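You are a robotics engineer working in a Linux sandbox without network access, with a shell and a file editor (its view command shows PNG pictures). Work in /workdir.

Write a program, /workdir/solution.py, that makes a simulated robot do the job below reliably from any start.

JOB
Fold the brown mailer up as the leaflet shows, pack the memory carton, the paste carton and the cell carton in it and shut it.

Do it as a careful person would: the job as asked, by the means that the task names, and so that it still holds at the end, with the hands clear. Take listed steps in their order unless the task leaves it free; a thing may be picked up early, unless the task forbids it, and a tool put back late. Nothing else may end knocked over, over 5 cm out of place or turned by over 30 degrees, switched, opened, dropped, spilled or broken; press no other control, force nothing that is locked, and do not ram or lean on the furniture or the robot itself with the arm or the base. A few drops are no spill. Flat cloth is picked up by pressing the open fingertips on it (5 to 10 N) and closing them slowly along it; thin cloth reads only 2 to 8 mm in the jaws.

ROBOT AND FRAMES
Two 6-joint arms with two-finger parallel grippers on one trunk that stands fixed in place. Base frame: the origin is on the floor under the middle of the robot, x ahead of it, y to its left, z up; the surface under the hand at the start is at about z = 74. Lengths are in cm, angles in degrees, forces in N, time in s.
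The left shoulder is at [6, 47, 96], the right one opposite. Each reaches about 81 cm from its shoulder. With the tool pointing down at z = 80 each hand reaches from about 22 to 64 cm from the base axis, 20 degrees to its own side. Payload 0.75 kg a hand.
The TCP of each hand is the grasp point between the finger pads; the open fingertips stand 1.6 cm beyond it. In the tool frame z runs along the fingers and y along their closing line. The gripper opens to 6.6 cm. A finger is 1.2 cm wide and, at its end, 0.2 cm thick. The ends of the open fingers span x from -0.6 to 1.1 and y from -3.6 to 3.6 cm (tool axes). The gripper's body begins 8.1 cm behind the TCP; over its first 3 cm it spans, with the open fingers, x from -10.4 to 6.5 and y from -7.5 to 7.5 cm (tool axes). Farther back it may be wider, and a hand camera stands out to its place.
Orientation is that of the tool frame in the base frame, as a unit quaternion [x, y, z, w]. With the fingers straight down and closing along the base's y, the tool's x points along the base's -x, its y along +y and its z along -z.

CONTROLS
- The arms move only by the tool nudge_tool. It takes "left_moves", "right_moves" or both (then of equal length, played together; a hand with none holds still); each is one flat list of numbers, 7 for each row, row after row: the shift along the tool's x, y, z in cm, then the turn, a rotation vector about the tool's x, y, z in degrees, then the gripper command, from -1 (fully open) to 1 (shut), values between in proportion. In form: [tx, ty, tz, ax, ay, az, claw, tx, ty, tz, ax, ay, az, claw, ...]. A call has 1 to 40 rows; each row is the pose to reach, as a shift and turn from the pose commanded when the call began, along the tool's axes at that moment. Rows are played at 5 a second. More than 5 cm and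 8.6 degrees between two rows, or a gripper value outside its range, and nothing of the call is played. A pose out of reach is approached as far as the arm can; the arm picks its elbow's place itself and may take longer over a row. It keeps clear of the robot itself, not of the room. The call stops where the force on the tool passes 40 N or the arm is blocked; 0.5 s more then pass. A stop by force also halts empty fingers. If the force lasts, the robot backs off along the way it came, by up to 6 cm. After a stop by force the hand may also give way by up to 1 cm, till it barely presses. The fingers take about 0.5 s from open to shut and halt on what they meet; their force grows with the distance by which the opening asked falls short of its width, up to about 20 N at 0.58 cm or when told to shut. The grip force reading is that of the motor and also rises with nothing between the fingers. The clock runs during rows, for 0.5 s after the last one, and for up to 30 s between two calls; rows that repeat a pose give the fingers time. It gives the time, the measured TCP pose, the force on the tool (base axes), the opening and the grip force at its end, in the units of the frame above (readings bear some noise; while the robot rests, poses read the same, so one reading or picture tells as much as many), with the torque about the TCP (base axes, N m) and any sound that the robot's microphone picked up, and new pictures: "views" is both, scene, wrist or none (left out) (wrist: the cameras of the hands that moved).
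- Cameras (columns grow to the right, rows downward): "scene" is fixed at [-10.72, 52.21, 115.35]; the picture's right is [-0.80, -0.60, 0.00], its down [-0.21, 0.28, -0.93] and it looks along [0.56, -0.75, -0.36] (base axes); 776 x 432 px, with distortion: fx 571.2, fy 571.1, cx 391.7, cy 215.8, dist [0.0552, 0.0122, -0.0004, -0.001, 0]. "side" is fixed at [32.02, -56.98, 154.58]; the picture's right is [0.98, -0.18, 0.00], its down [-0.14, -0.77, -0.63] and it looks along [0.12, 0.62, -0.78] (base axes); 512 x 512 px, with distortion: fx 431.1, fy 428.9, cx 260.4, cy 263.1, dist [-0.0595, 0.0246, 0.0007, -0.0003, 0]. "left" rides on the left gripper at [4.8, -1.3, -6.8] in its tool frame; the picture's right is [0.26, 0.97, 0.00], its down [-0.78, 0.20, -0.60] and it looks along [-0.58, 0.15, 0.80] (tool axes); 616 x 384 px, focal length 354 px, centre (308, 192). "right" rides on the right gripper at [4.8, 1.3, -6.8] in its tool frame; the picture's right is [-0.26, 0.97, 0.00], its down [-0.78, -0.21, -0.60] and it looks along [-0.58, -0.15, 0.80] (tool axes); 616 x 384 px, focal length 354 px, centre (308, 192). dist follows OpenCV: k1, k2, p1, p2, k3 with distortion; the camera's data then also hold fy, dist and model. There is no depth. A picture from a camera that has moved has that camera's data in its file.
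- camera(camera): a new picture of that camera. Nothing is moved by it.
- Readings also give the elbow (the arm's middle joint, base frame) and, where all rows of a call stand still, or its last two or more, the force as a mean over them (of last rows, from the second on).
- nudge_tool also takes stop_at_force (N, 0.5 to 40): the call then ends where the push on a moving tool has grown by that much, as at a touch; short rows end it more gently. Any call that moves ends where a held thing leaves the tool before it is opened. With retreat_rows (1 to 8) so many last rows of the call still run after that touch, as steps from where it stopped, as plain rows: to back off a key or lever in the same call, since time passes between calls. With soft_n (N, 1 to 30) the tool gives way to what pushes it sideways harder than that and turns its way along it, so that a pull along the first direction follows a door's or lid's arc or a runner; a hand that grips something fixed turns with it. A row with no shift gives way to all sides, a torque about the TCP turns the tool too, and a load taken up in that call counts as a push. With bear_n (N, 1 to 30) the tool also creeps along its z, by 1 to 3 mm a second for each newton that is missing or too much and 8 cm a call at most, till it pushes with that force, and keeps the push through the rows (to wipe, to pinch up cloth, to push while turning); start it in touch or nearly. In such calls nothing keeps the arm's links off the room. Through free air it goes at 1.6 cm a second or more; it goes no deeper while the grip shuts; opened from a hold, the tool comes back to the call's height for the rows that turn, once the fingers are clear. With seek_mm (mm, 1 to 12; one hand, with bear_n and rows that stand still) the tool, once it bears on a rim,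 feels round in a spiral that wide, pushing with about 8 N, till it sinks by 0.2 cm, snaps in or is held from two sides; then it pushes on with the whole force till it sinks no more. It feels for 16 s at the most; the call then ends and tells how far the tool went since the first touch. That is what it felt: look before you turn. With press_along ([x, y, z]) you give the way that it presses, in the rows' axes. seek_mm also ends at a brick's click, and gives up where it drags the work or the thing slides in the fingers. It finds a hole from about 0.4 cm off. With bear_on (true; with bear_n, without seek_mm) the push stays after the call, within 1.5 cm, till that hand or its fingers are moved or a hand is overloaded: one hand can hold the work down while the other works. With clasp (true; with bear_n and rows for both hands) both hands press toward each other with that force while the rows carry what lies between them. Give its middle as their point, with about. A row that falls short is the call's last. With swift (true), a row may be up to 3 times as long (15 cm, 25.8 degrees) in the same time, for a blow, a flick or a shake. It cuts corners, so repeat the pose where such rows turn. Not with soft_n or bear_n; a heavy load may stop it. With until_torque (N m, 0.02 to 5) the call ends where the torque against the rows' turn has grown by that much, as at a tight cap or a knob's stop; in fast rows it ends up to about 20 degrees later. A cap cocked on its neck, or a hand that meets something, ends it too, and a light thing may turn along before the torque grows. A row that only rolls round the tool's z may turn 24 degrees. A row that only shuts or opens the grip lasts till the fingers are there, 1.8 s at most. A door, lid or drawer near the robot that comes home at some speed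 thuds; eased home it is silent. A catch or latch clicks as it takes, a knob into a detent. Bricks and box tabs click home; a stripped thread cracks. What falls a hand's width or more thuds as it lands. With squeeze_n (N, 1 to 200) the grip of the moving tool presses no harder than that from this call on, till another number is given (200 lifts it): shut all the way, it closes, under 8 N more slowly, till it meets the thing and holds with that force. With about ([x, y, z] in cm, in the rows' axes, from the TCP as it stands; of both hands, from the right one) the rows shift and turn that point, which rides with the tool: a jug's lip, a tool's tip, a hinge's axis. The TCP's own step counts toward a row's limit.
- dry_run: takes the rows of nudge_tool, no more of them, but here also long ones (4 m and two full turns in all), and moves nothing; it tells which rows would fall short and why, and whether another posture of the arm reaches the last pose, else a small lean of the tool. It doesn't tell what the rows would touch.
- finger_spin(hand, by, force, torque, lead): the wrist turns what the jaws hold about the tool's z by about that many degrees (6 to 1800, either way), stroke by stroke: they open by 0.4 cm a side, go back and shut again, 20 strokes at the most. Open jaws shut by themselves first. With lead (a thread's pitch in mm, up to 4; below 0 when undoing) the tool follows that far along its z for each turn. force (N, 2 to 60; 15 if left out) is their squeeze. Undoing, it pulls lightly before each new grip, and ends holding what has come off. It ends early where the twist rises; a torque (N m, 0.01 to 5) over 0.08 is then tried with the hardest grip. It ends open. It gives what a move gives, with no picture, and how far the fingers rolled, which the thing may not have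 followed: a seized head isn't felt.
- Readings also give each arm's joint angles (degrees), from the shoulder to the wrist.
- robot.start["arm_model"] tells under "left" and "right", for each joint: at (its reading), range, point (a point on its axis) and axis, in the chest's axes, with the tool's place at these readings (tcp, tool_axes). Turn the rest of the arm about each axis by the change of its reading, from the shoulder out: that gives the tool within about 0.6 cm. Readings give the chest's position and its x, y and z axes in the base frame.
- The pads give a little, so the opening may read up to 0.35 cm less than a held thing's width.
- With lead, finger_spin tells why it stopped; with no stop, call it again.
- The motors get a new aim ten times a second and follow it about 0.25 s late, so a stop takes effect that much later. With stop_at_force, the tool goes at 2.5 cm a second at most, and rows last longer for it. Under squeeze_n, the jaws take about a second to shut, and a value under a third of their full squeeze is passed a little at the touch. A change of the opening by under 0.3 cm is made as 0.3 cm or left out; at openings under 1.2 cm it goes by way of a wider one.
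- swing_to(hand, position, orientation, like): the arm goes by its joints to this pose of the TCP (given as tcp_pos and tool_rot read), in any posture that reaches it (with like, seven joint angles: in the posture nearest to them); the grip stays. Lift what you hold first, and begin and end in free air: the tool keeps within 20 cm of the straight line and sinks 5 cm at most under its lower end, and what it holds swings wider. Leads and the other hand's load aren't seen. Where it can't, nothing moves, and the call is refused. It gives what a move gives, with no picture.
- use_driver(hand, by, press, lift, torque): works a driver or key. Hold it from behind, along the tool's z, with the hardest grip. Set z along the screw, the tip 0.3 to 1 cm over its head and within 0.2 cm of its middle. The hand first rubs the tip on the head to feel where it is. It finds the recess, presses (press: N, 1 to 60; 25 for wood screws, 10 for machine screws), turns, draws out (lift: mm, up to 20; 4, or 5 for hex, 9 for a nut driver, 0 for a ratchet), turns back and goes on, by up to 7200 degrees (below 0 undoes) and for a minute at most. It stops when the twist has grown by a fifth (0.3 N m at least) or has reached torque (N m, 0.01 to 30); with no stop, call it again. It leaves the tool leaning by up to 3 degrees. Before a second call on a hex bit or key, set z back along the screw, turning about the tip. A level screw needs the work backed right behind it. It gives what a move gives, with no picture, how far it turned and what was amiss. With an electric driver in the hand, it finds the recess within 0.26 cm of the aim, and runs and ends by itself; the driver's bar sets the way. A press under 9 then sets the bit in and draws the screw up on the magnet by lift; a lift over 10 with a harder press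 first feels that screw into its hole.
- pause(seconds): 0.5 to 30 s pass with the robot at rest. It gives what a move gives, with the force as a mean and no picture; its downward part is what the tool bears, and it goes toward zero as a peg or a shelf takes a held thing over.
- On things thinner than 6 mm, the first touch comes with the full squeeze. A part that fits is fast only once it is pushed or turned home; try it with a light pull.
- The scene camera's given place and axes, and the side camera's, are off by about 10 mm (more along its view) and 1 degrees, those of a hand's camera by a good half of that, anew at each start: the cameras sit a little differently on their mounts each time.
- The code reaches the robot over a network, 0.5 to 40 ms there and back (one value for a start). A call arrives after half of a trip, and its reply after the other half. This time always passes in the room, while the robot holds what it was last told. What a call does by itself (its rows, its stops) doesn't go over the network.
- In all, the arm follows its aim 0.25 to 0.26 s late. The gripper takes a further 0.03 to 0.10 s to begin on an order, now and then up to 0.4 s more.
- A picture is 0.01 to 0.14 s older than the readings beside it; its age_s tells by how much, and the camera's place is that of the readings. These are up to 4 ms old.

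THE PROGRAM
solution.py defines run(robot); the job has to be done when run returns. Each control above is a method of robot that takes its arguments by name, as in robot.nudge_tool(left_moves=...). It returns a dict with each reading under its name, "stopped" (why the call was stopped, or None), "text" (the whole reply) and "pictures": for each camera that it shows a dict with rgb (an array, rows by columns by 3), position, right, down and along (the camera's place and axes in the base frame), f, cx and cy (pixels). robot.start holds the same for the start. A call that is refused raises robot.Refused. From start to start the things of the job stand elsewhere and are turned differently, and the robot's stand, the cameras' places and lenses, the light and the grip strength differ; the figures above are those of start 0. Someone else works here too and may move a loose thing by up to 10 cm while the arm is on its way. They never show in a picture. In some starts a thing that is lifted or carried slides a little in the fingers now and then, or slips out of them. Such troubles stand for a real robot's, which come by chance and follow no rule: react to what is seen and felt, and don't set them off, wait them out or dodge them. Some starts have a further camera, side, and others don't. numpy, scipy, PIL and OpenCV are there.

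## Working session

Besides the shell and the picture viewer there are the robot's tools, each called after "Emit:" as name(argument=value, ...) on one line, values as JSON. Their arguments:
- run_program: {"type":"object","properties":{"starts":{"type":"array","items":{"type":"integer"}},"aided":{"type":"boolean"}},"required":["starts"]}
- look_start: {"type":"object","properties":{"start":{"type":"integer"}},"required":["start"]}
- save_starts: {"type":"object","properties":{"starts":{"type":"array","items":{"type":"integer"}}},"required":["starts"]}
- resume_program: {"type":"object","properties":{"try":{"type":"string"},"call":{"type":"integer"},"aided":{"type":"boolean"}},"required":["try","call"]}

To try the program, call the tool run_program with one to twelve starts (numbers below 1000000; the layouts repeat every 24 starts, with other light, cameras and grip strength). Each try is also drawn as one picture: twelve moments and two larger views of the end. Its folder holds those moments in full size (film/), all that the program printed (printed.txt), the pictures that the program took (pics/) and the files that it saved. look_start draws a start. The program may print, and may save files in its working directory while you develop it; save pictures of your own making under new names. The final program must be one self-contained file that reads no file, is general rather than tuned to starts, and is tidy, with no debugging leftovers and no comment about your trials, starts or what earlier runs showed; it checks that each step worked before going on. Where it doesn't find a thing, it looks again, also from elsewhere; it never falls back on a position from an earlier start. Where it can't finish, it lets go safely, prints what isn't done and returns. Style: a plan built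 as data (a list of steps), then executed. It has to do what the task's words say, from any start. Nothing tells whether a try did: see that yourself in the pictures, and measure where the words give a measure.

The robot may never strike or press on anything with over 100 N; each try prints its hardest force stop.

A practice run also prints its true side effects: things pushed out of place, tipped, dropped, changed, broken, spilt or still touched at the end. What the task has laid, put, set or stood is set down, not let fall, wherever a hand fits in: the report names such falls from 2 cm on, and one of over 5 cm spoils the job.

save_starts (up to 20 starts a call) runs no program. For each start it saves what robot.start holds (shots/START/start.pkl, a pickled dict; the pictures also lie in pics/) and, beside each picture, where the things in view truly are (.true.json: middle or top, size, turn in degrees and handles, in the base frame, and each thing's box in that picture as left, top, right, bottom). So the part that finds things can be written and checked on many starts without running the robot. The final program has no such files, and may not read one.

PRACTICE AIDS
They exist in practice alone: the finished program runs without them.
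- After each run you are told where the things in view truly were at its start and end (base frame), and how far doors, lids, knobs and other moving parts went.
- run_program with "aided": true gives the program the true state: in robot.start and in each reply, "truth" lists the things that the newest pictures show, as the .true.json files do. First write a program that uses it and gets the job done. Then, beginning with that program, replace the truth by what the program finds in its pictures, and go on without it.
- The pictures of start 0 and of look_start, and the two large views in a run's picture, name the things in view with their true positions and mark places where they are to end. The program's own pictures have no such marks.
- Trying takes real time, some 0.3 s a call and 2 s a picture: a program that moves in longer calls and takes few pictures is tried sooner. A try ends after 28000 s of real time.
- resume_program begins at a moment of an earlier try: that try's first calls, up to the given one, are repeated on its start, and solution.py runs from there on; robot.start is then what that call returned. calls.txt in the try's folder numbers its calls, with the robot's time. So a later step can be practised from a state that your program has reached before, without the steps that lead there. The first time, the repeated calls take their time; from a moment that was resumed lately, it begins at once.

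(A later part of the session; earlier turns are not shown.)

```bash
cd /workdir; ls; wc -l dev/*.py src/*.py
```

```text
dev
pics
runs
shots
solution.py
src
start0
   34 dev/cal.py
   60 dev/clear.py
   31 dev/exp_pinch.py
   29 dev/fake.py
   39 dev/fake2.py
   54 dev/finger.py
   56 dev/flat.py
   59 dev/h.py
   29 dev/keep.py
   17 dev/kin.py
    5 dev/lg.py
   37 dev/lib0.py
   91 dev/lib1.py
   80 dev/lib2.py
   25 dev/maps.py
   17 dev/mont.py
  345 dev/ops.py
   84 dev/ops_old.py
    5 dev/q.py
  370 src/core.py
   75 src/model.py
 1542 total
```

```bash
cd /workdir; cat src/core.py src/model.py
```

```text
"""Folds the brown mailer, packs the three cartons in it and shuts it."""
from dataclasses import dataclass, field, replace
from itertools import product

import cv2
import numpy as np
from scipy.ndimage import map_coordinates
from scipy.optimize import least_squares
from scipy.spatial.transform import Rotation

# ---------------------------------------------------------------- geometry

TABLE = 74.0
SIDES = {"left": 1, "right": -1}
OTHER = {"left": "right", "right": "left"}


class Failed(Exception):
    """A step did not come out as it should."""


class Stopped(Failed):
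    """The robot ended a move early."""


def vec(*values):
    return np.array(values, float)


def unit(v):
    return np.asarray(v, float) / np.linalg.norm(v)


def sin(degrees):
    return np.sin(np.radians(degrees))


def cos(degrees):
    return np.cos(np.radians(degrees))


def wrap(degrees):
    return (degrees + 180) % 360 - 180


def rot_x(a):
    c, s = cos(a), sin(a)
    return np.array([[1, 0, 0], [0, c, -s], [0, s, c]])


def rot_y(a):
    c, s = cos(a), sin(a)
    return np.array([[c, 0, s], [0, 1, 0], [-s, 0, c]])


def rot_z(a):
    c, s = cos(a), sin(a)
    return np.array([[c, -s, 0], [s, c, 0], [0, 0, 1]])


def rot(vector):
    return Rotation.from_rotvec(vector, degrees=True).as_matrix()


def turn_between(a, b):
    """Rotation vector in degrees, in the axes of a, that leads from a to b."""
    return Rotation.from_matrix(a.T @ b).as_rotvec(degrees=True)


def heading(azimuth):
    return vec(cos(azimuth), sin(azimuth), 0)


def aim(azimuth, tilt, camera):
    """Tool axes: down with the hand camera toward the azimuth `camera`, then
    tilted so that the fingertips lead toward `azimuth`."""
    x = heading(camera)
    down = np.column_stack([x, np.cross([0, 0, -1], x), [0, 0, -1]])
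    return rot(heading(azimuth - 90) * tilt) @ down


# ---------------------------------------------------------------- the arms

UPPER_ARM = vec(5.955, 0, 30)
FOREARM = 30.0
WRIST_TO_TCP = 19.97
OPEN = 6.6
JOINT_LOW = vec(-170, -100, 16, -172, 6, -172)
JOINT_HIGH = vec(170, 68, 174, 172, 123, 172)
JOINT_ROOM = vec(20, 6, 14, 50, 14, 25)
JOINT_STIFFNESS = vec(43, 265, 227, 10, 37, 10.4)
LAG_FORWARD = vec(0.12, 0.45, 0.35, 0.0, 0.25, 0.3)
LAG_BACKWARD = vec(0.05, -0.8, -0.5, -0.4, -0.25, -0.2)

# Balls (x, y, z, radius) about the TCP that have to stay off the robot's base,
# the base's front edge (x, z), and the gripper's corners that may meet the table.
HAND_BALLS = np.array([[x, y * s, z, r] for s in (1, -1) for x, y, z, r in (
    (0, 0, 2.2, 2.4), (0, 3.6, -4.6, 3.9), (0, 5.2, -8.6, 3.6), (5.4, 1.4, -8, 1.5),
    (-10, 1, -11.1, 2.3), (-0.6, 0, -18.4, 4.8), (0, 0, -14, 4.2), (0.2, 3.5, -0.2, 2.1))])
BASE_EDGE = vec(16.7, 82.3)
HAND_CORNERS = np.array([[x, y * s, z] for s in (1, -1) for x, y, z in (
    (2, 7.5, -8.1), (-2, 7.5, -8.1), (6.3, 2.5, -7.5), (-11, 3, -11))])


def shoulder(side):
    return vec(6, 47 * SIDES[side], 96)


def forward(side, q, jacobian=False):
    """TCP position and tool axes for six joint angles."""
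    g, root = -SIDES[side], shoulder(side)
    waist = rot_z(g * q[0])
    upper = waist @ rot_y(q[1])
    lower = upper @ rot_y(q[2])
    rolled = lower @ rot_z(g * q[3])
    hand = rolled @ rot_y(q[4])
    elbow = root + upper @ UPPER_ARM
    wrist = elbow + lower[:, 2] * FOREARM
    tcp = wrist + hand[:, 2] * WRIST_TO_TCP
    if not jacobian:
        return tcp, hand @ rot_z(g * q[5])
    axes = np.array([g * waist[:, 2], waist[:, 1], upper[:, 1],
                     g * lower[:, 2], rolled[:, 1], g * hand[:, 2]])
    return axes, np.array([root, root, elbow, wrist, wrist, wrist])


def inverse(side, tcp, axes):
    """Joint angles, elbow up, for a tool pose; None beyond the arm's length."""
    g, length = -SIDES[side], np.linalg.norm(UPPER_ARM)
    wrist = tcp - axes[:, 2] * WRIST_TO_TCP - shoulder(side)
    bend = (wrist @ wrist - length ** 2 - FOREARM ** 2) / (2 * FOREARM * length)
    if abs(bend) > 1:
        return None
    bend = np.degrees(np.arccos(bend))
    crank = np.degrees(np.arctan2(UPPER_ARM[0], UPPER_ARM[2]))
    waist = np.degrees(np.arctan2(wrist[1], wrist[0]))
    lift = np.degrees(np.arctan2(np.hypot(*wrist[:2]), wrist[2])
                      - np.arctan2(FOREARM * sin(bend), length + FOREARM * cos(bend))) - crank
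    w = (rot_z(waist) @ rot_y(lift + bend + crank)).T @ axes
    hand = np.degrees([g * np.arctan2(w[1, 2], w[0, 2]), np.arccos(np.clip(w[2, 2], -1, 1)),
                       g * np.arctan2(w[2, 1], -w[2, 0])])
    return np.r_[g * waist, lift, bend + crank, hand]


@dataclass
class Hand:
    """Where a hand is to be. `tip` is the point between the fingertips, or,
    with `finger` = +-1, the inner edge of the fingertip on that side of the
    tool's y. `push` is the force to put on what the tip touches."""
    tip: np.ndarray
    axes: np.ndarray
    width: float = 0.0
    finger: int = 0
    push: np.ndarray = field(default_factory=lambda: np.zeros(3))
    shut: bool = False

    @property
    def lever(self):
        return self.axes @ vec(0.31, self.finger * self.width / 2, 1.6)

    @property
    def tcp(self):
        return self.tip - self.lever

    @property
    def claw(self):
        return 1.0 if self.shut else float(np.clip(1 - 2 * self.width / OPEN, -1, 1))

    def by_finger(self, finger):
        other = replace(self, finger=finger)
        return replace(other, tip=self.tcp + other.lever)

    def moved(self, shift, **changes):
        return replace(self, tip=self.tip + shift, **changes)

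    def raised(self, height, **changes):
        return self.moved(vec(0, 0, height), push=np.zeros(3), **changes)

    def backed(self, distance, **changes):
        return self.moved(-self.axes[:, 2] * distance, push=np.zeros(3), **changes)

    def toward(self, end, part):
        """The pose that lies this part of the way to `end`."""
        start = self.by_finger(end.finger)
        return replace(end, tip=start.tip + (end.tip - start.tip) * part,
                       axes=start.axes @ rot(turn_between(start.axes, end.axes) * part),
                       width=start.width + (end.width - start.width) * part,
                       push=start.push + (end.push - start.push) * part)


class Arm:
    """One arm: how its readings differ from the truth, and what it was last told."""

    def __init__(self, side, reading):
        self.side = side
        self.offset = np.zeros(6)
        self.shift = np.zeros(3)
        self.mount = np.zeros(6)
        self.drift = np.zeros(6)
        self.take(reading)
        self.restart()

    def take(self, reading):
        self.read = (vec(*reading[self.side + "_tcp_pos"]),
                     Rotation.from_quat(reading[self.side + "_tool_rot"]).as_matrix())
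        self.width = reading[self.side + "_grip_width"]
        self.force = vec(*reading[self.side + "_wrist_force"])

    def restart(self):
        """After a stop the robot's command is the pose that it measures."""
        self.command = self.read
        self.goal = self.now()

    def true_pose(self, read):
        tcp, axes = forward(self.side, inverse(self.side, *read) + self.offset)
        return tcp + self.shift, axes

    def now(self, finger=0):
        tcp, axes = self.true_pose(self.read)
        hand = Hand(tcp, axes, self.width, finger)
        return hand.moved(hand.lever)

    def joints(self, hand):
        """True joint angles for a pose, or None where the arm can't take it."""
        q = inverse(self.side, hand.tcp - self.shift, hand.axes)
        if q is None or (q - self.offset < JOINT_LOW).any() or (q - self.offset > JOINT_HIGH).any():
            return None
        return q

    def ease(self, hands):
        """How well the arm can follow these poses: below 0 not at all, 1 with room to spare."""
        worst, last = 1.0, None
        for hand in hands:
            q = inverse(self.side, hand.tcp - self.shift, hand.axes)
            if q is None:
                return -9.0
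            q, tcp = q - self.offset, hand.tcp
            gap = (tcp + HAND_BALLS[:, :3] @ hand.axes.T)[:, ::2] - BASE_EDGE
            base = np.linalg.norm(np.maximum(gap, 0), axis=1) + np.minimum(gap.max(1), 0)
            table = tcp[2] + (HAND_CORNERS @ hand.axes[2]).min() - TABLE
            worst = min(worst, *(np.minimum(q - JOINT_LOW, JOINT_HIGH - q) / JOINT_ROOM),
                        ((base - HAND_BALLS[:, 3]).min() - 0.5) / 2, (table - 0.5) / 1.5)
            if last is not None and np.abs(q - last).max() > 150:
                return -9.0
            last = q
        return worst

    def give(self, q, hand):
        """How far the soft joints must be led on to exert the hand's push."""
        axes, points = forward(self.side, q, jacobian=True)
        torque = (np.cross(hand.tip - points, hand.push) * axes).sum(1) / 100
        return np.degrees(torque / JOINT_STIFFNESS)

    def commands(self, hands):
        """Poses to ask for so that the arm truly passes through these."""
        last = inverse(self.side, self.goal.tcp - self.shift, self.goal.axes)
        last = last + self.give(last, self.goal)
        poses, drift = [], self.drift
        for hand in hands:
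            q = self.joints(hand)
            if q is None:
                raise Failed(f"the {self.side} arm can't reach {hand.tip.round(1)}")
            q = q + self.give(q, hand)
            drift = np.clip(drift + wrap(q - last) / 0.1, -1, 1)
            lag = (LAG_FORWARD + LAG_BACKWARD + drift * (LAG_FORWARD - LAG_BACKWARD)) / 2
            poses.append(forward(self.side, q - self.offset + lag))
            last = q
        self.drift = drift
        return poses


class Body:
    """Both arms, moved by true fingertip poses in the base frame."""

    def __init__(self, robot):
        self.robot = robot
        self.reply = robot.start
        self.arms = {side: Arm(side, robot.start) for side in SIDES}
        self.clicks = 0

    def __getitem__(self, side):
        return self.arms[side]

    def note(self, reply):
        self.reply = reply
        for arm in self.arms.values():
            arm.take(reply)
        self.clicks += "click" in reply["text"]

    def choose(self, side, poses, *choices):
        """The first values among the choices with which `poses` comes easily to the arm."""
        best = (-np.inf, None)
        for ranks in product(*(range(len(values)) for values in choices)):
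            values = [options[rank] for options, rank in zip(choices, ranks)]
            if 1 - 0.04 * sum(ranks) > best[0]:
                ease = self[side].ease(poses(*values))
                if ease > 0 and ease - 0.04 * sum(ranks) > best[0]:
                    best = (ease - 0.04 * sum(ranks), values)
        if best[1] is None:
            raise Failed(f"the {side} arm can't reach {poses(*values)[0].tip.round(1)}")
        return best[1]

    def move(self, step=3.0, turn=7.0, dwell=0, squeeze=None, swift=False, **ways):
        """Leads each hand named through its list of poses, in step with the other."""
        ways = {side: way if isinstance(way, list) else [way] for side, way in ways.items()}
        rows = {side: [self[side].goal] for side in ways}
        for k in range(max(map(len, ways.values()))):
            legs = {side: (rows[side][-1], way[min(k, len(way) - 1)]) for side, way in ways.items()}
            count = max(max(np.linalg.norm(b.tip - a.by_finger(b.finger).tip) / step,
                            np.linalg.norm(turn_between(a.axes, b.axes)) / turn,
                            np.linalg.norm(b.push - a.push) / 5, 1) for a, b in legs.values())
            count = int(np.ceil(count - 1e-6))
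            for side, (a, b) in legs.items():
                rows[side] += [a.toward(b, (i + 1) / count) for i in range(count)]
        self.play({side: way[1:] + way[-1:] * dwell for side, way in rows.items()}, squeeze, swift)

    def play(self, rows, squeeze=None, swift=False):
        """Sends rows of hand poses, split where the robot would find them too long."""
        poses = {side: [self[side].command] + self[side].commands(way) for side, way in rows.items()}
        plan = []
        for k in range(len(next(iter(rows.values())))):
            legs = {side: (*p[k], p[k + 1][0] - p[k][0], turn_between(p[k][1], p[k + 1][1]))
                    for side, p in poses.items()}
            count = 1 + int(max(max(np.linalg.norm(shift) / 4.9, np.linalg.norm(turn) / 8.5)
                                for _, _, shift, turn in legs.values()) / (3 if swift else 1))
            for part in np.arange(1, count + 1) / count:
                plan.append({side: (tcp + shift * part, axes @ rot(turn * part), rows[side][k])
                             for side, (tcp, axes, shift, turn) in legs.items()})
        options = {name: value for name, value in (("squeeze_n", squeeze), ("swift", swift)) if value}
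        for first in range(0, len(plan), 40):
            self.send(plan[first:first + 40], options)

    def send(self, plan, options):
        call = dict(options)
        for side in plan[0]:
            origin, frame = self[side].command
            call[side + "_moves"] = [
                float(value) for tcp, axes, hand in (row[side] for row in plan)
                for value in (*frame.T @ (tcp - origin), *turn_between(frame, axes), hand.claw)]
        self.note(self.robot.nudge_tool(**call))
        text = self.reply["text"]
        why = self.reply["stopped"] or next(
            (words for words in ("out of reach", "meet the robot") if words in text), None)
        if why:
            for arm in self.arms.values():
                arm.restart()
            raise Stopped(str(why))
        for side, (tcp, axes, hand) in plan[-1].items():
            self[side].command, self[side].goal = (tcp, axes), hand

    def swing(self, **goals):
        """Goes through free air: the tips on straight lines, the wrists by their joints."""
        ends = {}
        for side, goal in goals.items():
            arm = self[side]
            start, q = arm.goal.by_finger(goal.finger), arm.joints(goal)
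            if q is None:
                raise Failed(f"the {side} arm can't reach {goal.tip.round(1)}")
            ends[side] = (start, inverse(side, start.tcp - arm.shift, start.axes), q)
        count = 1 + int(max(max(np.abs(b - a).max() / 7, np.linalg.norm(goals[side].tip - start.tip) / 4)
                            for side, (start, a, b) in ends.items()))
        rows = {side: [] for side in goals}
        for side, (start, a, b) in ends.items():
            for part in np.arange(1, count + 1) / count:
                tcp, axes = forward(side, a + (b - a) * part)
                hand = replace(goals[side], tip=tcp + self[side].shift, axes=axes)
                hand = hand.moved(hand.lever)
                line = start.toward(goals[side], part).tip
                rows[side].append(hand.raised(max(line[2] - hand.tip[2], 0)))
        self.play(rows)


# ---------------------------------------------------------------- the mailer
# Its own frame lies on the table under the middle of its floor: x points to the
# lid, y to the left. All outlines are those of the flat blank.

CARD = 0.3
WALL_X, WALL_HEIGHT, LID_LENGTH = 5.15, 6.3, 9.94
SIDE_Y, EAR_Y, WING_Y = 8.82, 8.5, 7.71
TOP_Y, INNER_Y, EDGE_Y = 15.13, 15.82, 21.8


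def mirrored(half):
    return half + [(x, -y) for x, y in half[::-1]]


def panels():
    """name: (parent, a point of the crease, the way out from it, outline)."""
    table = {
        "floor": (None, (0, 0), (1, 0), mirrored([(-5.15, 8.82), (5.15, 8.82)])),
        "front wall": ("floor", (-5.15, 0), (-1, 0), mirrored([(-11.37, 1), (-11.37, 8.5), (-5.15, 8.5)])),
        "back wall": ("floor", (5.15, 0), (1, 0), mirrored([(5.15, 8.5), (11.45, 8.5)])),
        "lid": ("back wall", (11.45, 0), (1, 0), mirrored([(11.45, 7.71), (21.39, 7.71)])),
        "tuck": ("lid", (21.39, 0), (1, 0), mirrored([(21.39, 7.22), (25, 7.2), (26.42, 6.62), (27.02, 5.2)]))}
    ear = [(5.5, 8.5), (5.5, 12.6), (5.75, 13.05), (9.6, 13.05), (11.1, 10.7), (11.2, 8.5)]
    for side, s in SIDES.items():
        for name, parent, y, outline in (
                ("front ear", "front wall", EAR_Y, [(-x, y) for x, y in ear]),
                ("back ear", "back wall", EAR_Y, ear),
                ("wing", "lid", WING_Y, [(11.75, 7.71), (11.8, 8.5), (12.3, 9.7), (13.7, 11.4), (16, 13),
                                         (19, 13), (20.72, 7.71)]),
                ("outer wall", "floor", SIDE_Y, [(-5.3, 8.82), (-5.3, 15.13), (5.3, 15.13), (5.3, 8.82)]),
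                ("wall top", f"{side} outer wall", TOP_Y,
                 [(-4.95, 15.13), (-4.91, 15.82), (4.91, 15.82), (4.95, 15.13)]),
                ("inner wall", f"{side} wall top", INNER_Y,
                 [(-4.91, 15.82), (-4.6, 21.8), (4.6, 21.8), (4.91, 15.82)])):
            table[f"{side} {name}"] = (parent, (0, s * y), (0, s), [(x, s * y) for x, y in outline])
    return table


PANELS = panels()


@dataclass
class Mailer:
    """Where the mailer lies, and how far each crease is folded (degrees)."""
    x: float
    y: float
    turn: float
    folds: dict = field(default_factory=dict)

    @property
    def origin(self):
        return vec(self.x, self.y, TABLE)

    def folded(self, folds):
        return replace(self, folds={**self.folds, **folds})

    def frame(self, name):
        """Axes and shift that take points of the flat blank to where this panel has them."""
        parent, crease, out, _ = PANELS[name]
        if parent is None:
            return rot_z(self.turn), self.origin
        axes, shift = self.frame(parent)
        crease = vec(*crease, CARD / 2)
        fold = rot(vec(out[1], -out[0], 0) * self.folds.get(name, 0))
        return axes @ fold, shift + axes @ (crease - fold @ crease)

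    def point(self, name, x, y, z=CARD / 2):
        axes, shift = self.frame(name)
        return shift + axes @ vec(x, y, z)

    def outline(self, name, z=CARD / 2):
        axes, shift = self.frame(name)
        return shift + np.array([(x, y, z) for x, y in PANELS[name][3]]) @ axes.T
```

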